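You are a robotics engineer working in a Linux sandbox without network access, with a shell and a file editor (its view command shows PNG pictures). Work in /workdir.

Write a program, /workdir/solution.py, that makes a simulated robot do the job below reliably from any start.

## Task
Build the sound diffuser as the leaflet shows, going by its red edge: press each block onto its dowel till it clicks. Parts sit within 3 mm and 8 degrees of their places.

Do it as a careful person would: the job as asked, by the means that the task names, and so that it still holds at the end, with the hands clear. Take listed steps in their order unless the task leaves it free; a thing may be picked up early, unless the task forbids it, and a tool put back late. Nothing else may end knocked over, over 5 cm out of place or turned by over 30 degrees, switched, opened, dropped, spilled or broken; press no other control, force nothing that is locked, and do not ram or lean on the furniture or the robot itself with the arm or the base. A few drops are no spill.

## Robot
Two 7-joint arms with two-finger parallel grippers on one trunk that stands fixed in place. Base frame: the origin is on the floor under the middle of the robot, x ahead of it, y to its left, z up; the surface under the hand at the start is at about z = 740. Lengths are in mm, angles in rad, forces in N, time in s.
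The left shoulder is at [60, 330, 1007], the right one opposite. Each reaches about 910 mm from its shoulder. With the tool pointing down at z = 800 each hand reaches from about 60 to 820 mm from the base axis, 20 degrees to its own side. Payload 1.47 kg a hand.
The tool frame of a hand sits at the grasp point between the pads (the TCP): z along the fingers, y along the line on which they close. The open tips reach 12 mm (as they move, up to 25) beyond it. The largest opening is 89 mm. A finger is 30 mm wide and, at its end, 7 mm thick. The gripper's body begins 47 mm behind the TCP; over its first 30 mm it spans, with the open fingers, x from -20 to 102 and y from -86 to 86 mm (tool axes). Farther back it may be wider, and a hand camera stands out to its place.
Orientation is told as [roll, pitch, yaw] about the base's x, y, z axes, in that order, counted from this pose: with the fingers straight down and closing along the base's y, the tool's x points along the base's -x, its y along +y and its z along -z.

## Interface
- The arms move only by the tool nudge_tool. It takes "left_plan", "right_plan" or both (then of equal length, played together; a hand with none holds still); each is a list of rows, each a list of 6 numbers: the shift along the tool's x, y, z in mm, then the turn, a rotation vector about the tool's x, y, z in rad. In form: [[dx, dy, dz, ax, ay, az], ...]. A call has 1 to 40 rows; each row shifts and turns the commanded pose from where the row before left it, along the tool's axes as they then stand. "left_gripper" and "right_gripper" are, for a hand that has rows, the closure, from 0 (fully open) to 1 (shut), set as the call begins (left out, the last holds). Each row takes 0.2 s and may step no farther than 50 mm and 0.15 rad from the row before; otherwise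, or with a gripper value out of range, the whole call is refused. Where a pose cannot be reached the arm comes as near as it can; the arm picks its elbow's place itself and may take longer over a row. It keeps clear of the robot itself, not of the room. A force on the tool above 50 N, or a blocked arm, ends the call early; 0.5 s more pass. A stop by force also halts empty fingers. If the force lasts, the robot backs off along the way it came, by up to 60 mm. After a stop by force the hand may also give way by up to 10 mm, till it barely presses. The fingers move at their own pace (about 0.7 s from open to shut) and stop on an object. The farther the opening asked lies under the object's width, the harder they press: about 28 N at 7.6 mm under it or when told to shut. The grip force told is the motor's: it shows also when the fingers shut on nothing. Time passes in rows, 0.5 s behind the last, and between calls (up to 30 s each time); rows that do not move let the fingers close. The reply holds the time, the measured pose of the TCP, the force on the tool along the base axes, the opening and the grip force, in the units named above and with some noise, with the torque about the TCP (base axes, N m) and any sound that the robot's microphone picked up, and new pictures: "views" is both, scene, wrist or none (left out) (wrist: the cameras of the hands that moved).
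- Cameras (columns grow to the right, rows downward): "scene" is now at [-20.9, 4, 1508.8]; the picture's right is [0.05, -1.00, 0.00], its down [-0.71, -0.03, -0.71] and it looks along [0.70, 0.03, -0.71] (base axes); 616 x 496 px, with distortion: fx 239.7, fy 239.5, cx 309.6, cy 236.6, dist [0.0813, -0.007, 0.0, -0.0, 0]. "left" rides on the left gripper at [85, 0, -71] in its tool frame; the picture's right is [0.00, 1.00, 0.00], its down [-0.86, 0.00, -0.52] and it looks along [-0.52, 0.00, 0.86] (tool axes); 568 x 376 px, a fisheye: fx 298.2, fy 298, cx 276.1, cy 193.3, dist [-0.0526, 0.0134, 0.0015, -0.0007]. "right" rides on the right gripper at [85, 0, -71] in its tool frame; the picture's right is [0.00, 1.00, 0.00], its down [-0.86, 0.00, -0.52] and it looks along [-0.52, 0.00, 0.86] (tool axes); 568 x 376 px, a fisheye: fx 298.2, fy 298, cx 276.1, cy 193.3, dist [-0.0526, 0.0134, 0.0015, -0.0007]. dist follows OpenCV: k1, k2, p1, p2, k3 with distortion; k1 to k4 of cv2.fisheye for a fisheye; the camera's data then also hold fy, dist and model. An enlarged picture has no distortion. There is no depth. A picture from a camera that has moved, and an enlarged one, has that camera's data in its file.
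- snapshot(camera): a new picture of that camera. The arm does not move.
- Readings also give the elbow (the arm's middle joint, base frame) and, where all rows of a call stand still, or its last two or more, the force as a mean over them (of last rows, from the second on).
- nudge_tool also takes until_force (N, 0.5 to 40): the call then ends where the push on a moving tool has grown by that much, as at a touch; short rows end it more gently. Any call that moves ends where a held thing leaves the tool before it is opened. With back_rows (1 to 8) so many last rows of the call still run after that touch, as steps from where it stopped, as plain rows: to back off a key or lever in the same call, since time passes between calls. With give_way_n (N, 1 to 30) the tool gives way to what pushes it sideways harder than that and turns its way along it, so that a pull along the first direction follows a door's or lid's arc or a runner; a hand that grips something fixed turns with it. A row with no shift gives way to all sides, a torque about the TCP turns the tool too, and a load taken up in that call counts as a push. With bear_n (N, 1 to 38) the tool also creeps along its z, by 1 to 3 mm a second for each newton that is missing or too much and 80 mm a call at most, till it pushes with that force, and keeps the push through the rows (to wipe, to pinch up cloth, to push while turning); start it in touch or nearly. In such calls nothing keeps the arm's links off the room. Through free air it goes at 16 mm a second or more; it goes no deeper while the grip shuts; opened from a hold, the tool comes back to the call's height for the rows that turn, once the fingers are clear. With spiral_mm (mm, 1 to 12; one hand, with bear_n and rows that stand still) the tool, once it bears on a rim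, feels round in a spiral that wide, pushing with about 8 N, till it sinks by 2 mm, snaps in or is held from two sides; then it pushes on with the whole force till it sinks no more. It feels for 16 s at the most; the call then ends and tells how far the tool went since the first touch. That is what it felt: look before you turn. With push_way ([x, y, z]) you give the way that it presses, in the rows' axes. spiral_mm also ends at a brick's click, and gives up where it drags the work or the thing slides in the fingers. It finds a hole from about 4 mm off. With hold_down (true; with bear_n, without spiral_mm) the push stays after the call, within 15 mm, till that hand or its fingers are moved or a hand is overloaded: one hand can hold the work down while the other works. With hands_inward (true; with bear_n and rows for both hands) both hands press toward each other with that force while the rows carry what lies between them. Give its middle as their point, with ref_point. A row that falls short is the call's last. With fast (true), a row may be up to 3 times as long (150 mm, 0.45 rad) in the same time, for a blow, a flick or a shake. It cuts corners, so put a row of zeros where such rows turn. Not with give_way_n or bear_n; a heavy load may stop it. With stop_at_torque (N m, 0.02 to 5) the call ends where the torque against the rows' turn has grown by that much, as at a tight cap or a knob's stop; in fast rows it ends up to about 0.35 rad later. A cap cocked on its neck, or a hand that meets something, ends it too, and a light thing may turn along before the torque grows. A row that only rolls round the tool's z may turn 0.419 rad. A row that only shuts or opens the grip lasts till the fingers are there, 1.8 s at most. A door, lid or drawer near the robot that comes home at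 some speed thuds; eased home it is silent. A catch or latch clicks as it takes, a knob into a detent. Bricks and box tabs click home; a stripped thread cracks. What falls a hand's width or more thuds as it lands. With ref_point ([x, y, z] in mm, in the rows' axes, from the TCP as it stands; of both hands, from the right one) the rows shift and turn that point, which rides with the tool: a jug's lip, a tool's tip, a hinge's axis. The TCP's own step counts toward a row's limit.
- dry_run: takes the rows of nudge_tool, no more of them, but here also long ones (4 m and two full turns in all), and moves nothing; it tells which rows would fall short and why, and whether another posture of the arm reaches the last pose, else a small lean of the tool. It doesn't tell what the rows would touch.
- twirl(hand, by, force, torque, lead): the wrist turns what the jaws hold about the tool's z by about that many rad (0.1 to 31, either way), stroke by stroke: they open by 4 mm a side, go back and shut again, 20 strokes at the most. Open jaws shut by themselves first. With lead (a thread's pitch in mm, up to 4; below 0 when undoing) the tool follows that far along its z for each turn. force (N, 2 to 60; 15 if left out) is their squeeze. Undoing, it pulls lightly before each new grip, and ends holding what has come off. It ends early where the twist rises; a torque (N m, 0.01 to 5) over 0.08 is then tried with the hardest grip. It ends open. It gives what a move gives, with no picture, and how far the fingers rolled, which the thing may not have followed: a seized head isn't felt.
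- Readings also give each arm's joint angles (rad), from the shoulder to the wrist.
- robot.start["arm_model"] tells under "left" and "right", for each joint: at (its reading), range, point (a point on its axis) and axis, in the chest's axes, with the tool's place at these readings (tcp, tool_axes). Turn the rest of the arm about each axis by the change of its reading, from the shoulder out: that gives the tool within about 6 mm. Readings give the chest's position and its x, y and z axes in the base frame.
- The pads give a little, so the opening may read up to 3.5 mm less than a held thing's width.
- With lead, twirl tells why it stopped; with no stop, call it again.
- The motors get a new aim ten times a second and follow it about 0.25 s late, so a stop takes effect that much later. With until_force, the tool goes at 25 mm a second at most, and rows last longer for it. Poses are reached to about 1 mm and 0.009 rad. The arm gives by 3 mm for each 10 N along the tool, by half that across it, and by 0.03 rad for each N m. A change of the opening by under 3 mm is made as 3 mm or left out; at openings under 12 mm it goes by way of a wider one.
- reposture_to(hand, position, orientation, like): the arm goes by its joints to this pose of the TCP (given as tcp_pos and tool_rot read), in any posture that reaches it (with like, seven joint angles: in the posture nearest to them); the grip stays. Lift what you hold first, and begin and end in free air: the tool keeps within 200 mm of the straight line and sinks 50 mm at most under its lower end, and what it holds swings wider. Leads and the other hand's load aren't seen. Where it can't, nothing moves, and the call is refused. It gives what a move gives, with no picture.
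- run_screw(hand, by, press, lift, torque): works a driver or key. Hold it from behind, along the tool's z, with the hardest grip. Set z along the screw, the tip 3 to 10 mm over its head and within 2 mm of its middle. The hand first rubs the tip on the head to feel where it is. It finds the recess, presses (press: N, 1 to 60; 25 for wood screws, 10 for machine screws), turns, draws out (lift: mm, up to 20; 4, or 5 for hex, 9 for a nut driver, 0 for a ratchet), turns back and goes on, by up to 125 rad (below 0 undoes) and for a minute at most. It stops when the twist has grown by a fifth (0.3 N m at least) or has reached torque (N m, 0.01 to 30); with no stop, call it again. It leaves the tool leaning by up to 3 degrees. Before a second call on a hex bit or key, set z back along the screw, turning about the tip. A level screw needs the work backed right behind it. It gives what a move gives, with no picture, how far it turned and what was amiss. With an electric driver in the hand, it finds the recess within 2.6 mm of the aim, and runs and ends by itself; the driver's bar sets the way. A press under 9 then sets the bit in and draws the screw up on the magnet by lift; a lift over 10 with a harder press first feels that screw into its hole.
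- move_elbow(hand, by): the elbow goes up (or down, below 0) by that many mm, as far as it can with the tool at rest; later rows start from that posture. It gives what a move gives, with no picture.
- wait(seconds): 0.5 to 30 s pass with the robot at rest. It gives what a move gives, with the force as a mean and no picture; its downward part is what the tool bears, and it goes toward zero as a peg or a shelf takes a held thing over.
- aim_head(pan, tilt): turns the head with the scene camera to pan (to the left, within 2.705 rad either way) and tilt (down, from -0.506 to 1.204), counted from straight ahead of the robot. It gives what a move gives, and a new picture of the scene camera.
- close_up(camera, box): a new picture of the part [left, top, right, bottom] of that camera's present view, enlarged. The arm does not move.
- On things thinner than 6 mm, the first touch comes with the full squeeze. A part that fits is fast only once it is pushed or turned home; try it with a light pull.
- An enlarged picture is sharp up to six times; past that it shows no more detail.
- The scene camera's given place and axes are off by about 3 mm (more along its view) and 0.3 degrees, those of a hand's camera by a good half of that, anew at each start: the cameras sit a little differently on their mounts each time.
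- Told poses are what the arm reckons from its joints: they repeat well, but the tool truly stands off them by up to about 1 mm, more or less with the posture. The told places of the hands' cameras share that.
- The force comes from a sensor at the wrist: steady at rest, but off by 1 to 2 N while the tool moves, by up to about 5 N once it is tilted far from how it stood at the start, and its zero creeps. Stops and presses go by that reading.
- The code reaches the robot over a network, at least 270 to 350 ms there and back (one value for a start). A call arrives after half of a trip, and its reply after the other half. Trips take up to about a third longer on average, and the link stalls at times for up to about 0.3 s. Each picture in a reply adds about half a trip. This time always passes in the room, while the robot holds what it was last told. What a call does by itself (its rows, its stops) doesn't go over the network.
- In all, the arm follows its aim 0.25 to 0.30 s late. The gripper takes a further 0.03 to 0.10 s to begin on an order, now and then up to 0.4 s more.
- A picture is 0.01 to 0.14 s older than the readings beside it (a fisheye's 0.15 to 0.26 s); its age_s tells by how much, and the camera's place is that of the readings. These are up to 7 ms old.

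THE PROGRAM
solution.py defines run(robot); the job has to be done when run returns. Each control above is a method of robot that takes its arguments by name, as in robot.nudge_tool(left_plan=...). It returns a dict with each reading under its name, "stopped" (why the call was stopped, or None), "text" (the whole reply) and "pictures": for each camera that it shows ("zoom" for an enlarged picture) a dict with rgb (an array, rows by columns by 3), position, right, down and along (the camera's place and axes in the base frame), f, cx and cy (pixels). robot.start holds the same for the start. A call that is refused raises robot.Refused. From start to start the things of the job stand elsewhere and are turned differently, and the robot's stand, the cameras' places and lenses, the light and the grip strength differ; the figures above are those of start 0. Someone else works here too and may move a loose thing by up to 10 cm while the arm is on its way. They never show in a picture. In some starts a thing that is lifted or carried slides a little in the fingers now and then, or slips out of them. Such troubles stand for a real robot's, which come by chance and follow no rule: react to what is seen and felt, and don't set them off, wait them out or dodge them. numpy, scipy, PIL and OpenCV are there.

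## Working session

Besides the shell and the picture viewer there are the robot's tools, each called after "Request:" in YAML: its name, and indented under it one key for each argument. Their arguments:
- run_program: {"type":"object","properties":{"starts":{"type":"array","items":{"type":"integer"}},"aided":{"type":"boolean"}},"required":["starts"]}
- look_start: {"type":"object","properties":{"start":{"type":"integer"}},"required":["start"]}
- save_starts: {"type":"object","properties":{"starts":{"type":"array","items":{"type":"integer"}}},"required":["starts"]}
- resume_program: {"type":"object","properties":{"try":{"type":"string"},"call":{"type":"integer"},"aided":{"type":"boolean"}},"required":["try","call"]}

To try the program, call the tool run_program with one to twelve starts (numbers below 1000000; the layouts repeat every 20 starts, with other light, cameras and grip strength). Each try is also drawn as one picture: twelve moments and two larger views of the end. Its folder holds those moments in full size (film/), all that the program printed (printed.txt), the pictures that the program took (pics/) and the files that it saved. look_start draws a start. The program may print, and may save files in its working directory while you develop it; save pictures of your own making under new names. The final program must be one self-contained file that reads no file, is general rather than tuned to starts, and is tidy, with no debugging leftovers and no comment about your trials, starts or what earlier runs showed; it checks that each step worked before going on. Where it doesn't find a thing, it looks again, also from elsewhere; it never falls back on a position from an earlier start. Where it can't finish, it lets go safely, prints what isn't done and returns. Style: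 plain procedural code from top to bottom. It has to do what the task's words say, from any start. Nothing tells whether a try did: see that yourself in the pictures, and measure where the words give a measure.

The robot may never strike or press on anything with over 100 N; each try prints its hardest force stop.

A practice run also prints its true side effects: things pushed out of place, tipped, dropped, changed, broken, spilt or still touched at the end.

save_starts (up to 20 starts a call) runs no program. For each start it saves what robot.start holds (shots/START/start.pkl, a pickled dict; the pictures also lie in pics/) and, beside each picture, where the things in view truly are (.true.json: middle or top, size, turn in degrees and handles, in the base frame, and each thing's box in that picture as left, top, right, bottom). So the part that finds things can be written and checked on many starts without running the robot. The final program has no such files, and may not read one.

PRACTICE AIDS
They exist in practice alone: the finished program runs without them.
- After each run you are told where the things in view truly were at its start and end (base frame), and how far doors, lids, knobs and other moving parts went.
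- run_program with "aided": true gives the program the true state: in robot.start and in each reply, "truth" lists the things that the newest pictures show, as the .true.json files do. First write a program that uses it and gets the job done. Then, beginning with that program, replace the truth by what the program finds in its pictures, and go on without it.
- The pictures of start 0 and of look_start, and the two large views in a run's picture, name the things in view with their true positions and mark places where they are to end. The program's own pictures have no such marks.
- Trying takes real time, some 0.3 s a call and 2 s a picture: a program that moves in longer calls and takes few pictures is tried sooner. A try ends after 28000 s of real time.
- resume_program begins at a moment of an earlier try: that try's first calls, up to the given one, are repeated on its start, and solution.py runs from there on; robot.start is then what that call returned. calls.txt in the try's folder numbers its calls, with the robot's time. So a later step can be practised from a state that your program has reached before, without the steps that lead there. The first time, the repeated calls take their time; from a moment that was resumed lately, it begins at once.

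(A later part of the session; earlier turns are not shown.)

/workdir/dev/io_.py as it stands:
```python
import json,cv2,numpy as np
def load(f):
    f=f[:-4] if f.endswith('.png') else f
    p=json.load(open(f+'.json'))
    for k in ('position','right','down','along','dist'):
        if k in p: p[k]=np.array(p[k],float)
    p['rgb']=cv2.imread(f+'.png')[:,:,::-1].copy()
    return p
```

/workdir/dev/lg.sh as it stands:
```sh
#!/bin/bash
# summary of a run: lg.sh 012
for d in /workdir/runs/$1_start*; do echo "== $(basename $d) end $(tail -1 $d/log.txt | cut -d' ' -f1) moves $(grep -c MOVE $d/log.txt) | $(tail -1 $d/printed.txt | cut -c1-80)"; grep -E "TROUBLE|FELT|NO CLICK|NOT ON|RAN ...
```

```bash
cd /workdir/dev; cat parts/g_task.py; N=14 ./lg.sh 013
```

```text
# ---------------------------------------------------------------- the job

def upright(block):
    return block["R"][2, 2] > 0.7


def clicked():
    return sounds[-1:] == ["snap"]


def held_box(hand):
    (p, R), (gp, gR) = measured(hand), arms[hand]["grip"]
    return p + R @ gp, R @ gR, half_of(arms[hand]["block"]["kind"])


def take(robot, move):
    """Picks a block up as planned. Returns False if a last look shows that the plan no longer fits."""
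    hand, block, (gp, gR) = move["hand"], move["block"], move["grasp"]
    travel(robot, hand, move)
    set_opening(robot, hand, move["opening"])
    pic = picture(robot, hand)
    planned = block["p"] + block["R"] @ gp
    refresh(pic, block)
    if upright(block) and not block["known"] and check_end(robot, hand, pic, block, 1) and not upright(block):
        return False
    p, R = block["p"] + block["R"] @ gp, block["R"] @ gR
    if hand_room(p, R, move["opening"], obstacles()) < 1:
        return False
    above = p + move["above"] - planned
    if glide(robot, hand, [(above, R), (p, R)], until_force=8) and np.linalg.norm(measured(hand)[0] - p) > 3:
        raise Trouble("the fingers met something on the way to a block")
    set_opening(robot, hand, 0)
    if abs(now[hand + "_gripper_width"] - WIDTH) > 4:
        raise Trouble("the fingers did not close on a block")
    arms[hand].update(block=block, grip=move["grip"])
    glide(robot, hand, [(above, R)], step=20)
    check_grip(robot, hand)
    return True


def let_go(robot, hand, height):
    arms[hand].update(block=None, grip=None)
    set_opening(robot, hand, WIDTH + 14)
    rise(robot, hand, height)


def set_down(robot, hand, place):
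    """Sets the held block on the table at the planned place."""
    block, (gp, gR) = arms[hand]["block"], arms[hand]["grip"]
    R = place["R"] @ gR.T
    p = place["p"] - R @ gp
    touched = glide(robot, hand, [(p + 45 * UP, R)]) or glide(robot, hand, [(p - 8 * UP, R)], until_force=5)
    if abs(held_box(hand)[0][2] - place["p"][2]) > 7:
        check_grip(robot, hand)
    rest = held_box(hand)[0]
    note("   set down", rest - place["p"])  # dbg
    if not touched or rest[2] > place["p"][2] + 9:
        raise Trouble("a block did not come down on the table")
    block.update(p=np.r_[rest[:2], place["p"][2]], R=place["R"], looked=False)
    block["known"] &= not upright(block)
    let_go(robot, hand, 55)


def press_top(robot, hand, top):
    """Presses on a block's top with the shut finger tips till it clicks."""
    R = arms[hand]["aim"][1]
    tips = R @ [-15 * np.clip(12 * R[2, 0], -1, 1), 0, tip_of(0)]
    set_opening(robot, hand, 0)
    glide(robot, hand, [(top + 8 * UP - tips, R)])
    for force in (26, 36):
        if not clicked():
            push(robot, hand, force, 56)
            note("   top" if clicked() else "   top NO CLICK", force, measured(hand)[0] + tips - top, np.array(now[hand + "_ft_force"]), sounds)  # dbg
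    rise(robot, hand, 40)


def soles_height(hand, foot):
    p, R, half = held_box(hand)
    return (p - half[2] * R[:, 2] - foot)[2]


def lower(robot, hand, cell, foot):
    """Squares the held block to the panel and lowers it toward the dowel's foot, shying from each neighbour's rim."""
    (gp, gR), panel, (_, held, half) = arms[hand]["grip"], world["panel"][1], held_box(hand)
    sole = gp - gR[:, 2] * half[2]
    R = max(panel @ turn(UP, np.arange(4) * np.pi / 2), key=lambda Q: np.trace(Q.T @ held)) @ gR.T
    glide(robot, hand, [(foot + soles_height(hand, foot) * UP - R @ sole, R)])
    tops = {b["cell"]: LENGTHS[b["kind"]] for b in blocks if b["cell"]}
    rims = [(tops.get((cell[0] + dy, cell[1] + dx), 0), panel @ [dx, dy, 0]) for dx, dy in ((1, 0), (-1, 0), (0, 1), (0, -1))]
    home, path = foot - measured(hand)[1] @ sole, []
    for level in sorted({top for top, _ in rims if top}, reverse=True):
        aside = -0.9 * sum(way for top, way in rims if top == level)
        path += [home + aside + (level + h) * UP for h in (4, -3)]
    glide(robot, hand, [(spot, R) for spot in path + [home + (DOWEL + 4) * UP, home + 2 * UP]], until_force=6)
    note("   lowered to", float(soles_height(hand, foot)), [int(t) for t, _ in rims], measured(hand)[0] - home, np.array(now[hand + "_ft_force"]))  # dbg


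def engage(robot, hand, cell, pic):
    """Slips the held block onto the dowel of this cell with a light hand. Returns the place of the dowel's foot."""
    for _ in range(3):
        around = [box_of(b) for b in blocks if not b["cell"] and b is not arms[hand]["block"]] + [held_box(hand)]
        p, R, share = fit([pic], panel_parts(), *world["panel"], around, [5, 5, 3, 0.001, 0.001, 0.05], (7, 4, 2, 1.2))
        note("   panel", p - world["panel"][0], turn_vector(R @ world["panel"][1].T)[2:], float(share))  # dbg
        if share < 0.45:
            raise Trouble("the panel is not where it was")
        move_panel(np.r_[p[:2], PANEL_TOP], turn(UP, np.arctan2(R[1, 0], R[0, 0])))
        foot = np.r_[cell_pose(cell)[0][:2], p[2]]
        start = soles_height(hand, foot)
        lower(robot, hand, cell, foot)
        for _ in range(3):
            if soles_height(hand, foot) < DOWEL + 4:
                push(robot, hand, 10, 24)
                note("   pushed", float(soles_height(hand, foot)), (held_box(hand)[0] - foot)[:2], np.array(now[hand + "_ft_force"]), sounds)  # dbg
            if clicked() or soles_height(hand, foot) < DOWEL / 2:
                break
            feel_round(robot, hand)
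            note("   FELT", float(soles_height(hand, foot)), (held_box(hand)[0] - foot)[:2], np.array(now[hand + "_ft_force"]), sounds)  # dbg
        if not clicked():
            check_grip(robot, hand)
        if clicked() or soles_height(hand, foot) < DOWEL / 2:
            return foot
        note("   NOT ON", float(soles_height(hand, foot)))  # dbg
        rise(robot, hand, start - soles_height(hand, foot))
        pic = check_grip(robot, hand)
    raise Trouble("a block did not go onto its dowel")


def seat(robot, hand, cell, pic):
    """Puts the held block onto the dowel of this cell, lets go and presses it till it clicks."""
    block = arms[hand]["block"]
    length = LENGTHS[block["kind"]]
    sounds.clear()
    try:
        foot = engage(robot, hand, cell, pic)
        block.update(p=cell_pose(cell)[0] + UP * length / 2, R=world["panel"][1], known=True)
        let_go(robot, hand, 32)
        press_top(robot, hand, foot + UP * length)
    finally:
        if clicked():
            block["cell"] = cell
            arms[hand].update(block=None, grip=None)
            move_panel(*world["panel"])


def bring(robot, hand, aims):
    """Takes the held block to a goal of the first of these aims that its grip allows."""
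    block = arms[hand]["block"]
    for aim in aims:
        place = plan_place(hand, block, arms[hand]["grip"], goals(block, aim))
        if place:
            travel(robot, hand, place)
            pic = check_grip(robot, hand)
            return seat(robot, hand, place["cell"], pic) if place["cell"] else set_down(robot, hand, place)
    raise Trouble("there is no place for the block as it sits in the fingers")


def best_move(candidates, clearing=False):
    """The cheapest move that brings one of these blocks nearer to its dowel, or just out of the way."""
    moves = []
    for block in candidates:
        if upright(block):
            aims = {"stand": 0} if clearing else {"dowel": 0, "stand": 6}
        else:
            aims = {"stand": 0, "lay": 4} if block["known"] else {"lay": 2}
        for aim, extra in aims.items():
            bonus = extra - 4 * (inside_board(block["p"]) < -50)
            if not moves or bonus < min(cost for cost, _ in moves):
                move = plan_move(block, aim, SIDES)
                moves += [(move["cost"] + bonus, move)] if move else []
    return min(moves, key=lambda pair: pair[0])[1] if moves else None


def advance(robot, kind):
    """Does one step toward seating a block of this kind."""
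    loose = [b for b in blocks if not b["cell"]]
    wanted = [b for b in loose if b["kind"] == kind]
    if not wanted:
        raise Trouble(f"a {NAMES[kind]} block is not to be found")
    near = [b for b in loose if b["kind"] != kind and any(gaps([box_of(b)], [box_of(w)]) < 45 for w in wanted)]
    t0 = time.process_time()  # dbg
    move = best_move(wanted) or best_move(near, clearing=True)
    if not move:
        raise Trouble(f"no hand gets at a {NAMES[kind]} block")
    block = move["block"]
    note("MOVE", block["kind"], block["p"].round().astype(int), block["R"][:, 2].round(1), "known" * block["known"], move["aim"], move["hand"], float(move["cost"]), *move["info"][:2], "cpu %.1f" % (time.process_time() - t0))  # dbg
    if not (upright(block) or block["known"] or block.get("looked")):
        look_for_hole(robot, block)
    elif take(robot, move):
        bring(robot, move["hand"], [move["aim"], "stand", "lay"])


def back_off(robot, hand):
    """Leaves whatever the hand was doing: sets down what it still holds and takes it up, open."""
    arm = arms[hand]
    arm["aim"] = measured(hand)
    if arm["grip"] and now[hand + "_gripper_width"] > WIDTH - 12:
        try:
            rise(robot, hand, 30)
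            return bring(robot, hand, ["stand", "lay"])
        except Trouble:
            arm["grip"], (p, R) = None, arm["aim"]
            if now[hand + "_gripper_width"] > WIDTH - 12:
                glide(robot, hand, [(p - 250 * UP, R)], until_force=5)
    if arm["parked"]:
        return
    let_go(robot, hand, 50)


def build(robot):
    """Seats the blocks kind by kind, in the leaflet's order; after any trouble it looks the table over again."""
    troubles, stale = 0, True
    for kind in range(4):
        fruitless = 0
        for _ in range(50):
            left = len(free_cells(kind))
            if not left or fruitless > 4:
                break
            try:
                if stale:
                    for hand in SIDES:
                        back_off(robot, hand)
                    survey(robot, thorough=fruitless > 2)
                    if fruitless <= 2 and (len(blocks) < sum(COUNTS) or min(inside_board(b["p"]) for b in blocks) < -40):
                        survey(robot, thorough=True)
                    stale = False
                advance(robot, kind)
            except (Trouble, robot.Refused) as trouble:
                print("Looking again:", trouble)
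                note("TROUBLE", trouble)  # dbg
                stale, fruitless = True, fruitless + 1
            if len(free_cells(kind)) < left:
                fruitless = 0


def run(robot):
    now.update(robot.start)
    learn_arms(robot.start)
    world.update(board=None, panel=None, leaflet=None, figure=None)
    for hand in SIDES:
        park(robot, hand)
    find_things(robot)
    missing = [name for name in ("board", "panel", "figure") if world[name] is None]
    if missing:
        print("Nothing is done: not found:", ", ".join(missing))
        return
    note("figure", world["figure"].tolist(), world["leaflet"][0], casts)  # dbg
    build(robot)
    for hand in SIDES:
        back_off(robot, hand) if arms[hand]["grip"] else None
        park(robot, hand)
    left = [f"{len(free_cells(kind))} {NAMES[kind]}" for kind in range(4) if free_cells(kind)]
    print("Not done: blocks still off their dowels: " + ", ".join(left) if left else "All 15 blocks have clicked onto their dowels.")
== 013_start0 end 1408 moves 51 | Not done: blocks still off their dowels: 1 low
100    grip ODD [0.05 0.   0.32] [-0.012] 0.8 38.1 28.0
137      reply: stopped in row 2 (left hand): it sank and bears again, or is held from two sides; the commanded pose is now the me
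137    FELT 1.94 [-2.2 -1. ] [-0.9 -0.1  1.1] []
139    grip ODD [ 1.05 -0.8   1.09] [0.013] 0.73 38.1 27.8
168 TROUBLE the fingers did not close on a block
296    refused it found no way there; nothing moved
296    refused it found no way there; nothing moved
372    refused it found no way there; nothing moved
372    refused it found no way there; nothing moved
440    grip ODD [ 0.28  0.13 -0.66] [-0.012] 0.69 38.1 27.7
471 TROUBLE the fingers did not close on a block
514 TROUBLE the fingers did not close on a block
560 TROUBLE the fingers did not close on a block
625 TROUBLE the fingers did not close on a block
== 013_start22 end 1022 moves 32 | All 15 blocks have clicked onto their dowels.
141      reply: stopped in row 2 (left hand): it sank and bears again, or is held from two sides; the commanded pose is now the me
141    FELT -0.028 [-1.53 -0.17] [ 0.3 -0.8  1.5] []
254    grip ODD [-0.186  0.03   0.024] [-0.002] 0.68 38.0 28.0
289    refused it found no way there; nothing moved
411    grip ODD [ 2.6 -0.1 -2.4] [0.173] 0.6 38.0 27.8
411    NOT ON 7.5
430      reply: None ['the left tool went since the first touch: [-7.9, 1.4, -0.4]']
430    FELT 9.6 [-6.3  0.6] [ 0.6 -0.3  7.4] []
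446      reply: stopped in row 2 (left hand): it sank and bears again, or is held from two sides; the commanded pose is now the me
446    FELT -0.244 [-1.59  0.05] [ 0.2 -0.8  2.2] []
448    grip ODD [ 1.54  0.34 -1.36] [-0.019] 0.57 38.0 28.2
892    grip ODD [  4.3   0.1 -14.2] [-0.298] 0.61 38.0 28.1
892    NOT ON 17.6
895    grip ODD [-4.8 -0.4 13.9] [0.29] 0.92 38.0 28.3
== 013_start26 end 1099 moves 37 | All 15 blocks have clicked onto their dowels.
59    grip ODD [-0.05  0.58  0.58] [-0.152] 0.78 38.0 27.9
95    grip ODD [-0.12  0.58  0.23] [-0.012] 0.76 38.0 28.1
133    grip ODD [-7.8  1.1  6.4] [-0.071] 0.76 38.0 27.9
216    refused it found no way there; nothing moved
259      reply: stopped in row 2 (right hand): it sank and bears again, or is held from two sides; the commanded pose is now the m
259    FELT -0.236 [-0.68 -0.94] [-0.1 -0.5  0.4] []
359      reply: stopped in row 2 (right hand): it sank and bears again, or is held from two sides; the commanded pose is now the m
359    FELT 0.9 [-0.11 -1.61] [ 0.2 -0.6  1. ] []
360    grip ODD [ 0.41 -0.75 -0.39] [-0.012] 0.69 38.0 27.8
454    grip ODD [-1.22  0.5   0.45] [-0.184] 0.75 38.0 28.0
508 TROUBLE a high block is not where it was
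586 TROUBLE a high block is not where it was
712    grip ODD [ 0.204 -0.241  0.291] [0.073] 0.6 38.0 28.3
850      reply: None ['the right tool went since the first touch: [-0.8, -1.9, -1.4]']
== 013_start29 end 1120 moves 38 | All 15 blocks have clicked onto their dowels.
100      reply: stopped in row 2 (left hand): it sank and bears again, or is held from two sides; the commanded pose is now the me
100    FELT 2.6 [-0.98 -1.57] [-0.2  0.2  1.6] []
101    NOT ON 4.9
122    refused it found no way there; nothing moved
173 TROUBLE the fingers did not close on a block
230      reply: stopped in row 2 (right hand): it sank and bears again, or is held from two sides; the commanded pose is now the m
230    FELT 0.207 [-1.12  0.22] [-0.1  0.2  1. ] []
331      reply: stopped in row 2 (right hand): it sank and bears again, or is held from two sides; the commanded pose is now the m
331    FELT -0.186 [ 0.169 -0.194] [-0.4  0.9  0.5] ['snap']
435    grip ODD [-1.31 -0.54  0.4 ] [-0.19] 0.75 38.1 26.4
546      reply: stopped in row 2 (right hand): it sank and bears again, or is held from two sides; the commanded pose is now the m
546    FELT -0.91 [-1.32 -1.59] [ 1.3  1.2 -0.6] ['snap']
594      reply: None ['the right tool went since the first touch: [-1.0, -0.8, -0.3]']
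594    FELT 0.9 [ 0.  -2.3] [-2.  -2.8  7.8] []
== 013_start32 end 1479 moves 62 | All 15 blocks have clicked onto their dowels.
99    grip ODD [ 0.08 -0.43  0.39] [-0.] 0.8 38.0 27.0
137      reply: stopped in row 2 (left hand): it sank and bears again, or is held from two sides; the commanded pose is now the me
137    FELT 1.8 [-0.92 -0.28] [-0.9 -0.1  2. ] []
139    grip ODD [ 0.47 -0.54  0.73] [0.018] 0.72 38.0 27.2
251    refused it found no way there; nothing moved
251    refused it found no way there; nothing moved
364    grip ODD [-0.18 -0.36  0.51] [-0.023] 0.77 38.0 28.3
382 TROUBLE a low block is not where it was
471    grip ODD [ 0.48 -0.11 -1.22] [-0.001] 0.7 38.0 27.6
575    grip ODD [ 0.2   0.44 -0.02] [-0.008] 0.62 38.0 28.2
644    refused it found no way there; nothing moved
721    grip ODD [-0.77 -0.64 -0.32] [-0.015] 0.76 38.0 27.5
856    grip ODD [-0.72  0.23  0.36] [-0.018] 0.77 38.0 28.2
978    refused it found no way there; nothing moved
== 013_start38 end 1429 moves 42 | All 15 blocks have clicked onto their dowels.
94    grip ODD [ 0.28  0.14 -0.38] [0.003] 0.8 37.9 26.7
134      reply: stopped in row 2 (right hand): it sank and bears again, or is held from two sides; the commanded pose is now the m
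134    FELT 1.75 [-0.78  0.25] [-0.1  0.   0.7] []
211    refused it found no way there; nothing moved
310    refused it found no way there; nothing moved
318      reply: stopped (right hand): the held thing left the tool; the commanded pose is now the measured one []
318 TROUBLE a block slipped out of the fingers
416    refused it found no way there; nothing moved
473      reply: None ['the left tool went since the first touch: [-3.5, 0.3, -0.8]']
473    FELT 0.47 [-3.  -0.1] [1.3 3.5 6.9] []
508    refused it found no way there; nothing moved
551      reply: stopped in row 2 (right hand): it sank and bears again, or is held from two sides; the commanded pose is now the m
551    FELT 0.159 [-0.93 -1.07] [-0.4  0.   0.5] []
592    refused it found no way there; nothing moved
```

```bash
cd /workdir/runs/013_start0; awk '$1>=150 && $1<=700' log.txt | grep -v travel | cut -c1-190 | head -70; ls; cat /workdir/dev/crop.py /workdir/dev/rp.py
```

```text
150 MOVE 1 [576 117 771] [ 0.8  0.6 -0. ]  lay left 0.31 tilt 0 lean 0 end 0 room 9.0 open 56 None cpu 1.0
154    refresh [-1.  -2.1 -0. ] 1.0 0.77 0.02
154    hole 1 side 1.23 1.27
154 MOVE 1 [575 115 771] [ 0.8  0.6 -0. ] known stand left 2.2 tilt 20 lean 0 end 70 room 6.8 open 56 None cpu 1.2
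162    refresh [ 0.7  2.4 -0. ] 1.0 0.74 0.033
168 TROUBLE the fingers did not close on a block
187 survey [614.8 -48.1 770. ] 0.58 shift [-0.89  0.48  0.  ] 15 2:727,-212,771 2:704,112,770 2:672,-306,771 3:794,-225,770 3:815,155,770 2:731,243,770 1:609,-221,770 3:788,-298,770 1:649,-3
187 MOVE 1 [ 609 -221  771] [ 0.8  0.5 -0. ]  lay right 0.74 tilt 0 lean 0 end 0 room 9.0 open 56 None cpu 1.5
197    refresh [-1.4 -2.   0. ] 0.96 0.223 0.01
204    refresh [ 2.6 -1.8 -0. ] 1.0 0.77 0.013
204    hole 1 side -0.026 -0.009
204 MOVE 1 [ 649 -377  771] [-1.   0.1 -0. ]  lay right 0.94 tilt 0 lean 0 end 0 room 8.7 open 56 None cpu 1.9
209    refresh [ 2.7 -3.2 -0. ] 1.0 0.77 0.017
209    hole 1 side -0.02 0.011
209 MOVE 1 [ 652 -381  771] [-1.   0.1 -0. ] known stand right 3.1 tilt 50 lean 0 end 40 room 5.9 open 56 None cpu 1.9
221    refresh [-0.4  3.5 -0. ] 1.0 0.82 0.009
228    grip [-0.48 -1.67  1.06] [-0.017] 0.98 38.1 27.7
236    grip [-1.12  0.72 -0.29] [0.043] 0.96 38.1 27.4
241    set down [-0.1  -0.57  0.69]
244 MOVE 1 [413  -1 768] [0. 0. 1.]  dowel right 0.157 tilt 0 lean 0 end 0 room 9.0 open 56 (2, 2) cpu 1.3
249    refresh [-0.15  0.48 -0.  ] 0.98 0.81 0.031
249    hole 1 up 0.001 0.015
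257    grip [-0.31 -1.22  0.11] [-0.001] 0.99 38.1 28.2
260    grip [ 0.65 -0.39  0.39] [-0.002] 1.0 38.1 28.2
260    panel [-0.43 -0.03 -1.  ] [-0.001] 0.93
265    lowered to 1.53 [0, 0, 0, 0] [ 0.32 -0.15  1.53] [-0.3  0.   0.4]
266    pushed 1.63 [1.06 0.11] [-0.5  0.   1.4] []
266    grip [-0.28  0.18 -0.32] [0.001] 1.0 38.1 27.6
276    top 26 [1.53 0.48 1.44] [-1.3 -0.1  1. ] ['snap']
278 MOVE 1 [ 611 -225  771] [-0.9 -0.5  0. ] known stand right 2.7 tilt 50 lean 0 end 40 room 5.9 open 56 None cpu 1.8
286    refresh [-1.3  2.7 -0. ] 1.0 0.82 0.008
293    grip [ 0.25 -0.89  1.04] [-0.022] 0.96 38.1 28.1
296    refused it found no way there; nothing moved
296    refused it found no way there; nothing moved
305    grip [-1.01 -0.04 -0.13] [0.05] 1.0 38.1 28.1
310    set down [ 0.31 -0.09  0.73]
312 MOVE 1 [413   0 768] [0. 0. 1.]  dowel right 0.6 tilt 0 lean 0 end 0 room 9.0 open 56 (1, 0) cpu 0.2
316    refresh [ 0.31  0.41 -0.  ] 1.0 0.8 0.032
316    hole 1 up -0.012 0.015
325    grip [-0.69 -1.08  0.52] [-0.003] 0.96 38.1 27.7
328    grip [ 0.49 -0.69  0.2 ] [0.002] 1.0 38.1 27.8
328    panel [0.89 0.07 0.02] [-0.003] 0.76
333    lowered to 5.6 [30, 0, 0, 0] [-0.4  0.5  5.6] [-0.8 -0.2 -0.6]
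335    pushed 0.88 [-0.2   0.44] [-0.8 -0.2  0.8] []
335    grip [-0.09  0.45  0.18] [0.001] 0.98 38.1 27.7
345    top 26 [1.97 1.19 0.62] [-0.9 -0.3  1. ] ['snap']
346 MOVE 1 [741 320 771] [-0.9  0.3 -0. ]  lay left 4.8 tilt 40 lean 0 end 0 room 2.9 open 48 None cpu 1.3
354    refresh [-3.1 -1.7 -0. ] 1.0 0.79 0.03
354    hole 1 side 1.72 1.37
354 MOVE 1 [738 318 771] [ 0.9 -0.3  0. ] known lay left 4.4 tilt 40 lean 0 end 0 room 2.5 open 48 None cpu 1.2
363    refresh [ 0.91  0.21 -0.  ] 1.0 0.8 0.028
370    grip [-1.4  -0.57  1.48] [-0.016] 0.91 38.1 27.4
372    refused it found no way there; nothing moved
372    refused it found no way there; nothing moved
380    grip [ 1.27 -0.19  0.24] [-0.001] 0.94 38.1 27.4
384    set down [ 0.53 -0.52 -0.22]
387 MOVE 1 [414  -1 759] [1. 0. 0.] known stand left 2.9 tilt 40 lean 0 end 50 room 9.0 open 56 None cpu 2.1
395    refresh [-2.  -0.1 -0. ] 1.0 0.83 0.011
402    grip [-0.53 -0.97  1.29] [0.011] 0.99 38.1 27.9
407    grip [-0.89  0.69  0.47] [-0.002] 1.0 38.1 27.7
412    set down [ 0.42  0.43 -0.78]
415 MOVE 1 [413   0 768] [0. 0. 1.]  dowel left 0.99 tilt 0 lean 0 end 0 room 9.0 open 56 (0, 1) cpu 1.1
422    refresh [ 0.5 -1.3 -0. ] 1.0 0.79 0.046
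422    hole 1 up -0.025 -0.009
430    grip [-0.76 -0.64  1.46] [0.002] 0.96 38.1 27.5
432    grip [-0.45 -0.11  0.85] [0.001] 1.0 38.1 27.9
432    panel [ 0.9  -1.63 -1.96] [0.003] 0.85
438    lowered to 1.47 [30, 0, 30, 0] [-0.2   0.18  1.46] [-2.4  1.2 -0.6]
440    pushed 1.06 [-0.46  0.05] [-1.9  1.6  0.1] []
440    grip ODD [ 0.28  0.13 -0.66] [-0.012] 0.69 38.1 27.7
calls.txt
film
film.png
hole_0040_0_009.png
hole_0040_0_014.png
hole_0079_0_004.png
hole_0079_0_005.png
hole_0117_0_000.png
hole_0154_1_123.png
hole_0154_1_126.png
hole_0203_1_000.png
hole_0209_1_000.png
hole_0209_1_001.png
hole_0249_1_000.png
hole_0249_1_001.png
hole_0316_1_000.png
hole_0316_1_001.png
hole_0354_1_137.png
hole_0354_1_172.png
hole_0421_1_000.png
hole_0457_1_129.png
hole_0457_1_141.png
hole_0500_1_109.png
hole_0500_1_116.png
hole_0545_1_090.png
hole_0545_1_108.png
hole_0610_1_143.png
hole_0610_1_164.png
hole_0679_1_000.png
hole_0679_1_002.png
hole_0721_2_143.png
hole_0721_2_144.png
hole_0759_2_002.png
hole_0759_2_003.png
hole_0799_2_122.png
hole_0799_2_140.png
hole_0808_2_022.png
hole_0808_2_034.png
hole_0882_2_000.png
hole_0882_2_003.png
hole_0972_2_000.png
hole_0972_2_001.png
hole_1010_2_000.png
hole_1047_2_000.png
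hole_1085_3_001.png
hole_1126_3_022.png
hole_1126_3_034.png
hole_1132_3_000.png
hole_1132_3_001.png
hole_1168_3_000.png
hole_1263_3_000.png
hole_1307_3_001.png
hole_1307_3_002.png
hole_1380_3_000.png
log.txt
pics
printed.txt
solution.py
"""crop.py run t0 t1 x y z : crops of all pictures round a point"""
from rp import *
import sys
run,t0,t1=sys.argv[1],float(sys.argv[2]),float(sys.argv[3]); c=np.array(sys.argv[4:7],float); ims=[]; init(run)
for i in pics_between(run,t0,t1):
    if i[2]=='scene': continue
    p=get(i,56); u,v=np.rint(project(p,c)).astype(int); h,w=p['colours'].shape
    if 0<=u<w and 0<=v<h:
        im=np.pad(np.stack([p['rgb'][:,:,::-1],PAL[p['colours']]]),((0,0),(70,70),(70,70),(0,0)))[:,v:v+140,u:u+140]
        ims.append(np.vstack(im))
save(ims,8)
"""replay helpers: pictures of a run by time"""
import glob,os,re
from io_ import load
from vis import *
def pics_between(run,t0,t1):
    T=[float(l.split()[1]) for l in open(f'../runs/{run}/calls.txt') if l.split()[3] in('snapshot','aim_head','close_up')]
    F=sorted((int(os.path.basename(f).split('_')[0]),os.path.basename(f)[:-4].split('_')[1],f) for f in glob.glob(f'../runs/{run}/pics/*.png'))
    F=[f for f in F if f[0]>0]
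    assert len(F)==len(T),(len(F),len(T))
    return [(n,t,c,f) for (n,c,f),t in zip(F,T) if t0<=t<=t1]
def get(item,w=89):
    n,t,c,f=item; p=load(f)
    if c=='zoom':
        cam='scene' if p['position'][2]>1400 else get.last
        return classify(p,cam)
    if c!='scene': get.last=c
    return prep(p,w,c)
def init(run):
    casts.clear()
    seen=set()
    for it in pics_between(run,5,40):
        c=it[2]
        if c=='zoom': c='scene'
        elif c=='scene': continue
        if c not in seen: seen.add(c); get(it)
```

```bash
cd /workdir/runs/013_start0; awk '$1>=445 && $1<=680' log.txt | grep -v travel | cut -c1-190 | head -40; awk '$2>=160 && $2<=172' calls.txt | cut -c1-220; cd /workdir/dev; rm -f m.png; python crop.py 013_start0 445 640 668 150 771
```

```text
450    top 26 [ 1.4 -1.   3.2] [-1.5  1.7  2.3] ['snap']
451 MOVE 1 [662 149 771] [0.8 0.5 0. ]  lay left 13.5 tilt 24 lean -24 end 0 room 3.6 open 71 None cpu 0.8
457    refresh [-0.7 -3.2 -0. ] 1.0 0.37 0.01
457    hole 1 side 1.41 1.29
457 MOVE 1 [661 146 771] [0.8 0.6 0. ] known lay left 13.9 tilt 24 lean -24 end 0 room 3.2 open 71 None cpu 1.0
464    refresh [ 1.56  1.8  -0.  ] 1.0 0.74 0.013
471 TROUBLE the fingers did not close on a block
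491 survey [616.3 -48.8 770. ] 0.67 shift [ 0.72 -0.14  0.  ] 15 2:728,-212,771 2:705,111,771 2:673,-306,770 3:815,155,770 3:795,-226,771 2:731,241,770 1:664,149,771 3:789,-298,770 3:760,182
491 MOVE 1 [664 150 771] [ 0.8  0.6 -0. ]  lay left 14.3 tilt 24 lean -24 end 0 room 3.4 open 71 None cpu 0.8
500    refresh [-1.7 -2.5 -0. ] 1.0 0.79 0.014
500    hole 1 side 1.1 1.16
500 MOVE 1 [662 147 771] [ 0.8  0.6 -0. ] known lay left 13.9 tilt 24 lean -24 end 0 room 3.2 open 71 None cpu 1.1
508    refresh [ 1.5  2.3 -0. ] 0.98 0.74 0.014
514 TROUBLE the fingers did not close on a block
535 survey [616.6 -48.7 770. ] 0.63 shift [1.04 0.01 0.  ] 15 2:729,-212,771 2:705,111,771 2:673,-306,771 3:816,156,770 2:732,242,770 3:795,-225,771 1:664,150,771 3:789,-298,771 3:761,182,80
535 MOVE 1 [664 151 771] [0.8 0.6 0. ]  lay left 14.1 tilt 26 lean -24 end 0 room 3.6 open 63 None cpu 1.0
545    refresh [-1.4 -2.8 -0. ] 1.0 0.78 0.012
545    hole 1 side 0.91 1.08
545 MOVE 1 [663 148 771] [0.8 0.6 0. ] known stand left 15.5 tilt 31 lean -24 end 70 room 2.5 open 63 None cpu 1.3
553    refresh [ 0.8  2.5 -0. ] 0.98 0.73 0.015
560 TROUBLE the fingers did not close on a block
600 survey [617.2 -49.9 770. ] 0.57 shift [ 1.25 -1.36  0.  ] 15 2:706,110,770 2:729,-211,771 3:789,-299,770 2:673,-306,771 2:732,240,770 3:816,155,770 1:667,148,770 3:795,-225,770 3:760,181
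600 MOVE 1 [668 148 771] [ 0.7  0.7 -0. ]  lay left 13.9 tilt 26 lean -24 end 0 room 4.5 open 71 None cpu 0.8
611    refresh [-1.69 -1.39 -0.  ] 1.0 0.77 0.015
611    hole 1 side 1.65 1.44
611 MOVE 1 [666 147 771] [ 0.7  0.7 -0. ] known lay left 13.5 tilt 26 lean -24 end 0 room 4.1 open 71 None cpu 1.0
619    refresh [ 0.7  2.7 -0. ] 0.98 0.75 0.013
625 TROUBLE the fingers did not close on a block
667 survey [617.3 -49.9 770. ] 0.6 shift [ 1.29 -1.37  0.  ] 15 2:706,110,770 2:729,-211,770 3:790,-299,770 2:674,-306,770 2:732,240,770 3:816,155,770 1:667,149,770 3:796,-225,770 3:760,181,
667 MOVE 1 [668 149 771] [ 0.6  0.8 -0. ]  lay left 13.5 tilt 26 lean -24 end 0 room 5.6 open 71 None cpu 0.9
679    refresh [ 0.5  3.1 -0. ] 0.87 0.74 0.027
679    hole 1 side 0.004 0.021
679 MOVE 1 [668 152 771] [ 0.7  0.8 -0. ] known stand left 15.3 tilt 31 lean -24 end 70 room 3.3 open 71 None cpu 1.2
89 160.6 s reposture_to
90 162.2 s nudge_tool
91 162.6 s snapshot
92 166.3 s nudge_tool
93 167.8 s nudge_tool
94 169.2 s nudge_tool
95 170.7 s nudge_tool
```

View /workdir/dev/m.png

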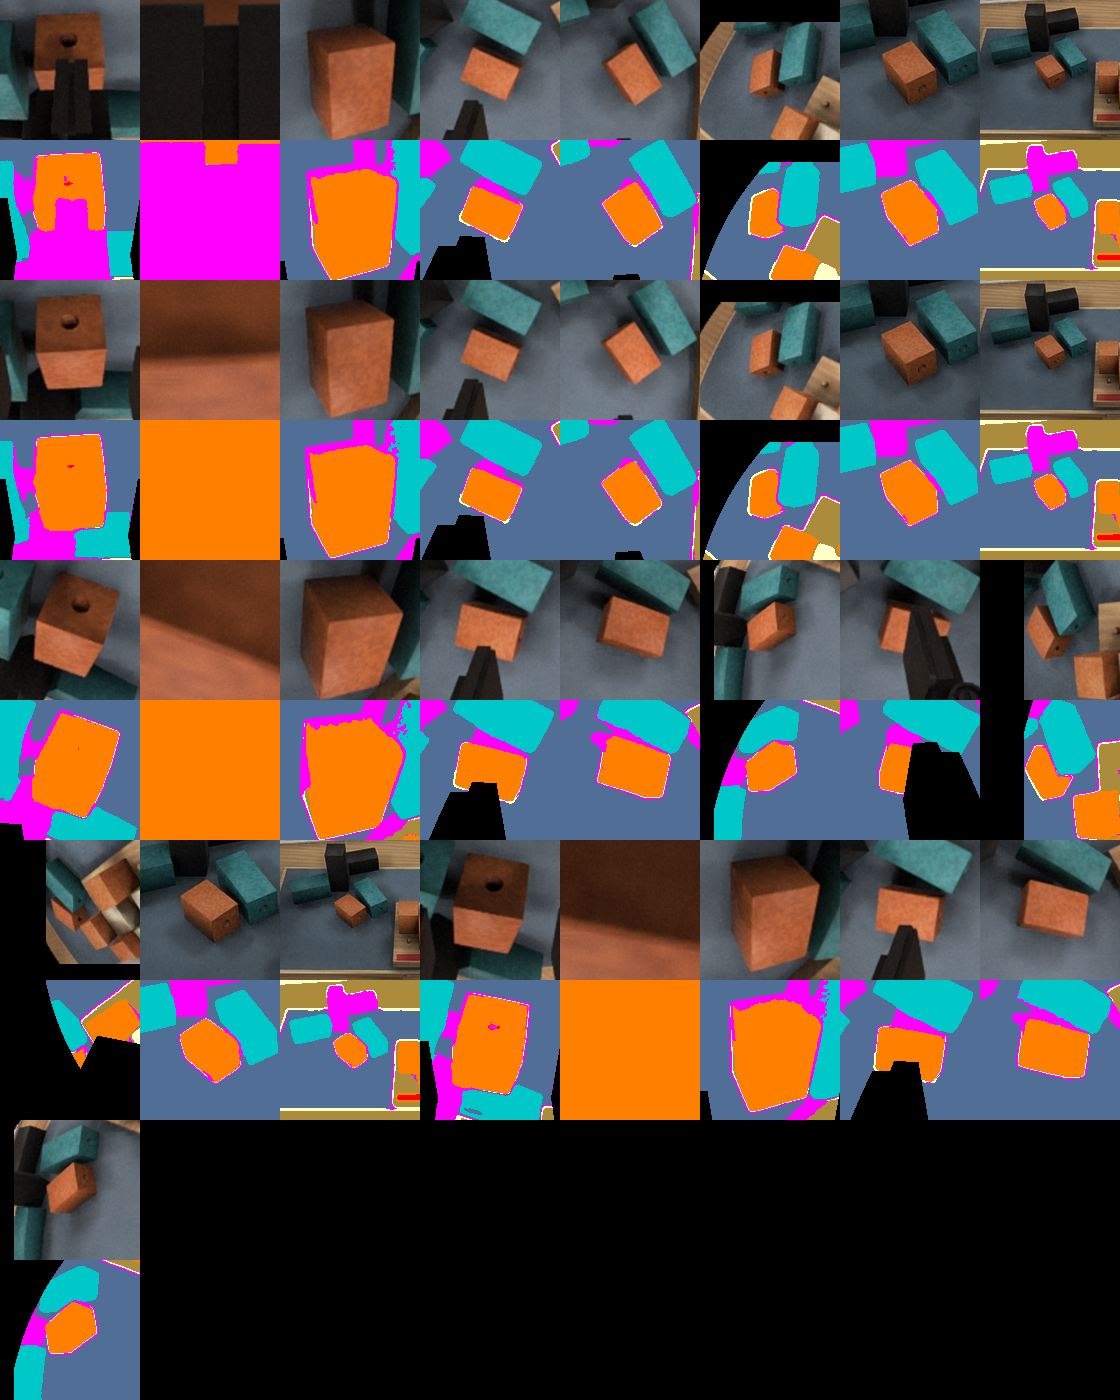

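```bash
cd /workdir/runs; grep -h -A3 -E "MOVE.*lean -?(12|24)" 01[1-3]_start*/log.txt | grep -v travel | cut -c1-170 | grep -E "MOVE|grip|TROUBLE" | head -40; grep -h MOVE 013_start*/log.txt | grep -oE "lean -?[0-9]+" | sort | uniq -c; grep -h "TROUBLE" 013_start*/log.txt | cut -d' ' -f2- | sort | uniq -c
```

```text
451 MOVE 1 [662 149 771] [0.8 0.5 0. ]  lay left 13.5 tilt 24 lean -24 end 0 room 3.6 open 71 None cpu 0.8
457 MOVE 1 [661 146 771] [0.8 0.6 0. ] known lay left 13.9 tilt 24 lean -24 end 0 room 3.2 open 71 None cpu 1.0
471 TROUBLE the fingers did not close on a block
491 MOVE 1 [664 150 771] [ 0.8  0.6 -0. ]  lay left 14.3 tilt 24 lean -24 end 0 room 3.4 open 71 None cpu 0.8
500 MOVE 1 [662 147 771] [ 0.8  0.6 -0. ] known lay left 13.9 tilt 24 lean -24 end 0 room 3.2 open 71 None cpu 1.1
514 TROUBLE the fingers did not close on a block
535 MOVE 1 [664 151 771] [0.8 0.6 0. ]  lay left 14.1 tilt 26 lean -24 end 0 room 3.6 open 63 None cpu 1.0
545 MOVE 1 [663 148 771] [0.8 0.6 0. ] known stand left 15.5 tilt 31 lean -24 end 70 room 2.5 open 63 None cpu 1.3
560 TROUBLE the fingers did not close on a block
600 MOVE 1 [668 148 771] [ 0.7  0.7 -0. ]  lay left 13.9 tilt 26 lean -24 end 0 room 4.5 open 71 None cpu 0.8
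611 MOVE 1 [666 147 771] [ 0.7  0.7 -0. ] known lay left 13.5 tilt 26 lean -24 end 0 room 4.1 open 71 None cpu 1.0
625 TROUBLE the fingers did not close on a block
667 MOVE 1 [668 149 771] [ 0.6  0.8 -0. ]  lay left 13.5 tilt 26 lean -24 end 0 room 5.6 open 71 None cpu 0.9
679 MOVE 1 [668 152 771] [ 0.7  0.8 -0. ] known stand left 15.3 tilt 31 lean -24 end 70 room 3.3 open 71 None cpu 1.2
692 TROUBLE the fingers did not close on a block
1003 MOVE 2 [ 732 -212  771] [ 0.1  1.  -0. ]  lay right 8.9 tilt 16 lean 12 end 0 room 3.3 open 56 None cpu 0.6
823 MOVE 3 [784 112 771] [0.1 1.  0. ]  lay left 7.0 tilt 16 lean -12 end 0 room 8.5 open 64 None cpu 0.6
829 MOVE 3 [781 113 771] [-0.1 -1.  -0. ] known stand left 9.2 tilt 16 lean 12 end 80 room 8.5 open 64 None cpu 1.0
844    grip [-0.5 -0.1 -3.4] [-0.003] 0.93 38.0 28.6
917 MOVE 3 [821  17 771] [0.1 1.  0. ]  lay right 9.6 tilt 32 lean 12 end 0 room 8.3 open 64 None cpu 0.6
921 MOVE 3 [819  17 771] [0.1 1.  0. ] known lay right 9.6 tilt 32 lean 12 end 0 room 8.3 open 64 None cpu 1.0
947 MOVE 3 [788 276 771] [-0.  1. -0.]  lay left 6.7 tilt 12 lean 12 end 0 room 9.2 open 64 None cpu 0.5
956 MOVE 3 [788 277 771] [ 0. -1.  0.] known stand left 8.4 tilt 23 lean -12 end 70 room 6.3 open 64 None cpu 1.1
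972    grip [-1.   -0.57  1.73] [-0.003] 0.99 38.0 27.7
1024 MOVE 3 [ 792 -151  771] [ 0.  1. -0.]  lay right 7.2 tilt 12 lean -12 end 0 room 9.2 open 64 None cpu 0.2
1032 MOVE 3 [ 792 -151  771] [-0. -1.  0.] known stand right 8.2 tilt 41 lean -12 end 50 room 6.9 open 64 None cpu 1.1
1048    grip [ 0.37 -1.89 -0.81] [0.007] 0.99 38.0 27.3
      4 lean -12
     10 lean -24
    243 lean 0
      5 lean 12
      1 TROUBLE a block did not go onto its dowel
      1 TROUBLE a block slipped out of the fingers
      2 TROUBLE a high block is not where it was
      1 TROUBLE a low block is not where it was
      7 TROUBLE the fingers did not close on a block
```

```bash
cd /workdir/runs; for s in 26 29 32 38; do echo == $s; grep -B4 -A3 TROUBLE 013_start$s/log.txt | grep -v -E "travel|refused" | cut -c1-170; done | head -70
```

```text
== 26
500 MOVE 2 [ 656 -169  792] [0. 0. 1.]  dowel right 0.38 tilt 0 lean 0 end 0 room 9.0 open 56 (1, 4) cpu 0.9
508    refresh [-0.94 -1.72  0.  ] 0.154 0.5 0.36
508 TROUBLE a high block is not where it was
--
578    hole 2 side 1.49 1.43
578 MOVE 2 [656 173 771] [ 1. -0. -0.]  lay right 1.65 tilt 20 lean 0 end 0 room 6.8 open 56 None cpu 1.8
586    refresh [-0.08 -0.51  0.  ] 0.0 0.0 0.37
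586 TROUBLE a high block is not where it was
== 29
162 MOVE 1 [ 636 -246  779] [0. 0. 1.]  dowel right -0.039 tilt 0 lean 0 end 0 room 9.0 open 56 (2, 2) cpu 0.1
166    refresh [ 0.24 -1.45  0.  ] 1.0 0.77 0.012
166    hole 1 up 0.001 0.014
173 TROUBLE the fingers did not close on a block
== 32
374    top 26 [ 1.52  1.03 -0.36] [ 0.1 -0.6  0.4] ['snap']
376 MOVE 1 [ 696 -369  771] [ 0.9 -0.5  0. ] known lay right 0.273 tilt 0 lean 0 end 0 room 9.0 open 56 None cpu 0.8
382    refresh [-9.4  1.3  0. ] 0.29 0.219 0.59
382 TROUBLE a low block is not where it was
== 38
310    grip [-1.28 -0.39  1.13] [0.015] 0.86 37.9 27.3
318      reply: stopped (right hand): the held thing left the tool; the commanded pose is now the measured one []
318 TROUBLE a block slipped out of the fingers
--
1269    pushed 3.4 [-0.39 -0.46] [-0.5  0.7 -0.7] []
1269    grip ODD [ 7.7 -0.2 -0.6] [0.202] 0.54 37.9 26.9
1269    NOT ON 5.0
1272    grip ODD [-7.7  0.   0.5] [-0.2] 0.97 37.9 26.7
1272 TROUBLE a block did not go onto its dowel
1278    grip [-0.9 -0.9  3.1] [-0.023] 0.98 37.9 26.8
1282    set down [-0.3 -0.  -3.8]
```

```bash
cd /workdir/runs; grep -E "survey|TROUBLE" 013_start26/log.txt | cut -c1-330; awk '$1>=540 && $1<=590' 013_start26/log.txt | cut -c1-150 | head -12; echo; grep -E "survey|TROUBLE" 013_start38/log.txt | cut -c1-330;  awk '$1>=295 && $1<=320' 013_start38/log.txt | cut -c1-150; grep -l pop 013_*/log.txt; grep -h "left the tool" -B3 01[12]_*/log.txt | cut -c1-130 | head -20; cat ../dev/t_plan.py | head -40
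```

```text
29 survey [595.7   2.4 770. ] 0.79 shift [2.7 1.6 0. ] 15 2:655,173,770 2:690,-193,771 3:792,-151,770 1:566,175,770 2:687,238,791 1:609,-151,779 3:786,274,770 1:716,325,770 3:761,166,804 0:579,-242,766 1:622,-313,770 0:576,293,766 3:758,-225,804 0:591,367,766 2:656,-166,791
508 TROUBLE a high block is not where it was
532 survey [596.4   2.9 770. ] 0.85 shift [3.6 1.2 0. ] 15 2:673,-170,770 2:655,173,770 3:792,-151,770 3:787,275,770 2:683,-223,791 3:761,166,804 3:758,-225,804
586 TROUBLE a high block is not where it was
613 survey [596.2   3.  770. ] 0.85 shift [3.3 1.2 0. ] 15 2:702,106,770 2:673,-170,770 3:787,274,770 3:792,-151,770 3:761,166,804 3:758,-225,804
543    refresh [-0.93 -1.62 -0.  ] 0.92 0.8 0.041
543    hole 2 up 0.031 0.047
551    grip [ 0.    0.66 -0.38] [0.004] 0.97 38.0 27.7
551    travel right [670.  -22.3 947.7] stops 2 room 14.0
554    grip [-0.55 -0.91  0.79] [-0.003] 0.98 38.0 27.6
554    panel [-1.36 -0.84 -0.73] [-0.005] 0.9
561    lowered to 2.5 [0, 30, 0, 55] [ 0.2 -0.5  2.5] [ 0.  -1.4 -0.5]
562    pushed 1.54 [ 0.48 -0.15] [ 0.2 -0.5  0.9] []
562    grip [-0.36 -0.21  0.01] [-0.002] 0.95 38.0 27.2
572    top 26 [1.83 0.49 1.27] [-0.3 -0.6  0.4] ['snap']
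573 MOVE 2 [ 673 -171  771] [-1.   0.1 -0. ]  lay right 1.05 tilt 0 lean 0 end 0 room 7.5 open 56 None cpu 1.2
573    travel right [ 602.1 -134.6  846.7] stops 1 room 26.6

31 survey [587.1 -37.5 770. ] 0.71 shift [3.6 1.3 0. ] 15 3:761,-129,770 1:587,-204,770 2:684,-183,791 1:562,98,771 3:808,75,771 3:787,238,771 2:673,136,792 2:686,-255,791 0:614,-271,766 3:761,-253,804 1:664,-363,770 2:669,207,792 0:574,181,767 1:669,268,771 0:575,261,767
318 TROUBLE a block slipped out of the fingers
344 survey [587.1 -37.6 770. ] 0.76 shift [3.4 1.1 0. ] 15 3:761,-128,770 2:684,-183,791 1:587,-203,770 3:809,75,771 3:787,238,771 2:673,136,792 2:686,-255,791 3:761,-253,804 1:345,-31,758 2:670,207,792 1:669,266,771
386 survey [586.7 -38.1 770. ] 0.68 shift [3.1 0.6 0. ] 15 3:760,-129,770 1:345,-31,758 1:587,-204,770 2:683,-184,791 3:810,75,771 3:787,238,770 2:673,135,792 2:686,-256,791 3:761,-254,804 1:670,266,771 2:670,207,792
1272 TROUBLE a block did not go onto its dowel
1302 survey [586.4 -38.3 770. ] 0.82 shift [2.8 0.1 0. ] 15 3:348,-2,792
1346 survey [586.  -38.7 770. ] 0.77 shift [2.5 0.1 0. ] 15 3:348,-1,792
297    refresh [0.93 1.49 0.  ] 0.92 0.33 0.006
297    hole 1 side 0.045 0.012
297 MOVE 1 [562  96 771] [-0.6  0.8 -0. ] known stand right 2.3 tilt 20 lean 0 end 70 room 6.8 open 56 None cpu 1.3
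297    travel right [551.4 111.1 844.2] stops 1 room 23.6
303    refresh [-0.56  0.9  -0.  ] 1.0 0.78 0.017
310    grip [-1.28 -0.39  1.13] [0.015] 0.86 37.9 27.3
310    travel right [401.7  11.5 847.6] stops 1 room 21.3
310    refused it found no way there; nothing moved
318      reply: stopped (right hand): the held thing left the tool; the commanded pose is now the measured one []
318 TROUBLE a block slipped out of the fingers
461    grip [-1.7  0.2 -8. ] [0.005] 0.93 38.1 26.6
465    set down [-0.6 -0.3 28.5]
465 TROUBLE a block did not come down on the table
466      reply: stopped in row 2 (left hand): the held thing left the tool; the commanded pose is now the measured one []
--
544 MOVE 1 [445  -2 759] [ 1.  -0.1  0. ] known stand right 3.9 tilt 40 lean 0 end 50 room 3.4 open 56 None cpu 1.3
544    travel right [473.   -5.5 836.7] stops 2 room 20.6
553    refresh [-0.78 -0.17  0.  ] 1.0 0.84 0.002
560      reply: stopped in row 3 (right hand): the held thing left the tool; the commanded pose is now the measured one []
560 TROUBLE the right hand was stopped: stopped in row 3 (right hand): the held thing left the tool; the commanded pose is now the
--
1463    travel left [442.4   0.  909.1] stops 1 room 35.9
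1466    refresh [ 0.29 -0.31 -0.  ] 0.88 0.74 0.118
1466    hole 3 up -0.01 -0.014
1474      reply: stopped in row 3 (left hand): the held thing left the tool; the commanded pose is now the measured one []
1474 TROUBLE the left hand was stopped: stopped in row 3 (left hand): the held thing left the tool; the commanded pose is now the 
--
1950    travel left [444.5  -0.8 909.1] stops 1 room 36.2
1953    refresh [ 1.01 -0.09 -0.  ] 0.9 0.75 0.11
1953    hole 3 up -0.007 -0.017
from ds import data,truth_blocks,STARTS
from vis import *
import time,sys,pickle,os
def layout(s):
    f=f'lay{s}.pkl'
    if not os.path.exists(f):
        casts.clear(); P,T=data(s); sc=[prep(P[i]) for i in (4,5)]; hs=[prep(P[i]) for i in (9,8,17,16)]
        a=find_panel(sc); b=fit(hs,PANEL_PARTS,*a,[],[10,10,0,0,0,.1],(10,6,3,2))
        for p in sc: p['position']=p['position']+(b[0]-a[0])
        world['board']=find_board(sc); world['panel']=b[:2]; world['figure']=read_figure(prep(P[7])); world['leaflet']=find_leaflet(prep(P[3]))[1]
        pickle.dump((dict(world),count_blocks(sc+hs,[])),open(f,'wb'))
    return pickle.load(open(f,'rb'))
st=pickle.load(open('/workdir/shots/0/start.pkl','rb')); now.update(st); learn_arms(st)
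rng=np.random.default_rng(0)
for s in [int(a) for a in sys.argv[1:]] or STARTS:
    w,B=layout(s); world.update(w); blocks[:]=B; out=[]; t0=time.time(); n=0
    for b in blocks:
        if b['R'][2,2]<.5 and rng.random()<.5: b['R']=b['R']@turn(EYE[0],np.pi)
    for kind in range(4):
        for b in [b for b in blocks if b['kind']==kind]:
            for k in range(4):
                stand=b['R'][2,2]>.7
                for aim in (['dowel','stand'] if stand else ['stand','lay']):
                    m=plan_move(b,aim,SIDES)
                    if m: break
                if not m: print('  FAIL',kind,b['p'].round(),b['R'][:,2].round(1)); b['p']=b['p']+[0,0,-500]; break
                pl=plan_place(m['hand'],b,m['grip'],goals(b,aim)); n+=1
                if m['cost']>3.5 or aim=='lay' or k>1 or len(sys.argv)==2: print('  ',kind,b['p'].round(),aim,m['hand'],round(m['cost'],1),*m['info'])
                b.update(p=pl['p'],R=pl['R'],cell=pl['cell'])
                for h in SIDES: arms[h]['parked']=h!=m['hand']
                if b['cell']: break
    print(s,'moves',n,'time %.0f'%(time.time()-t0))
```

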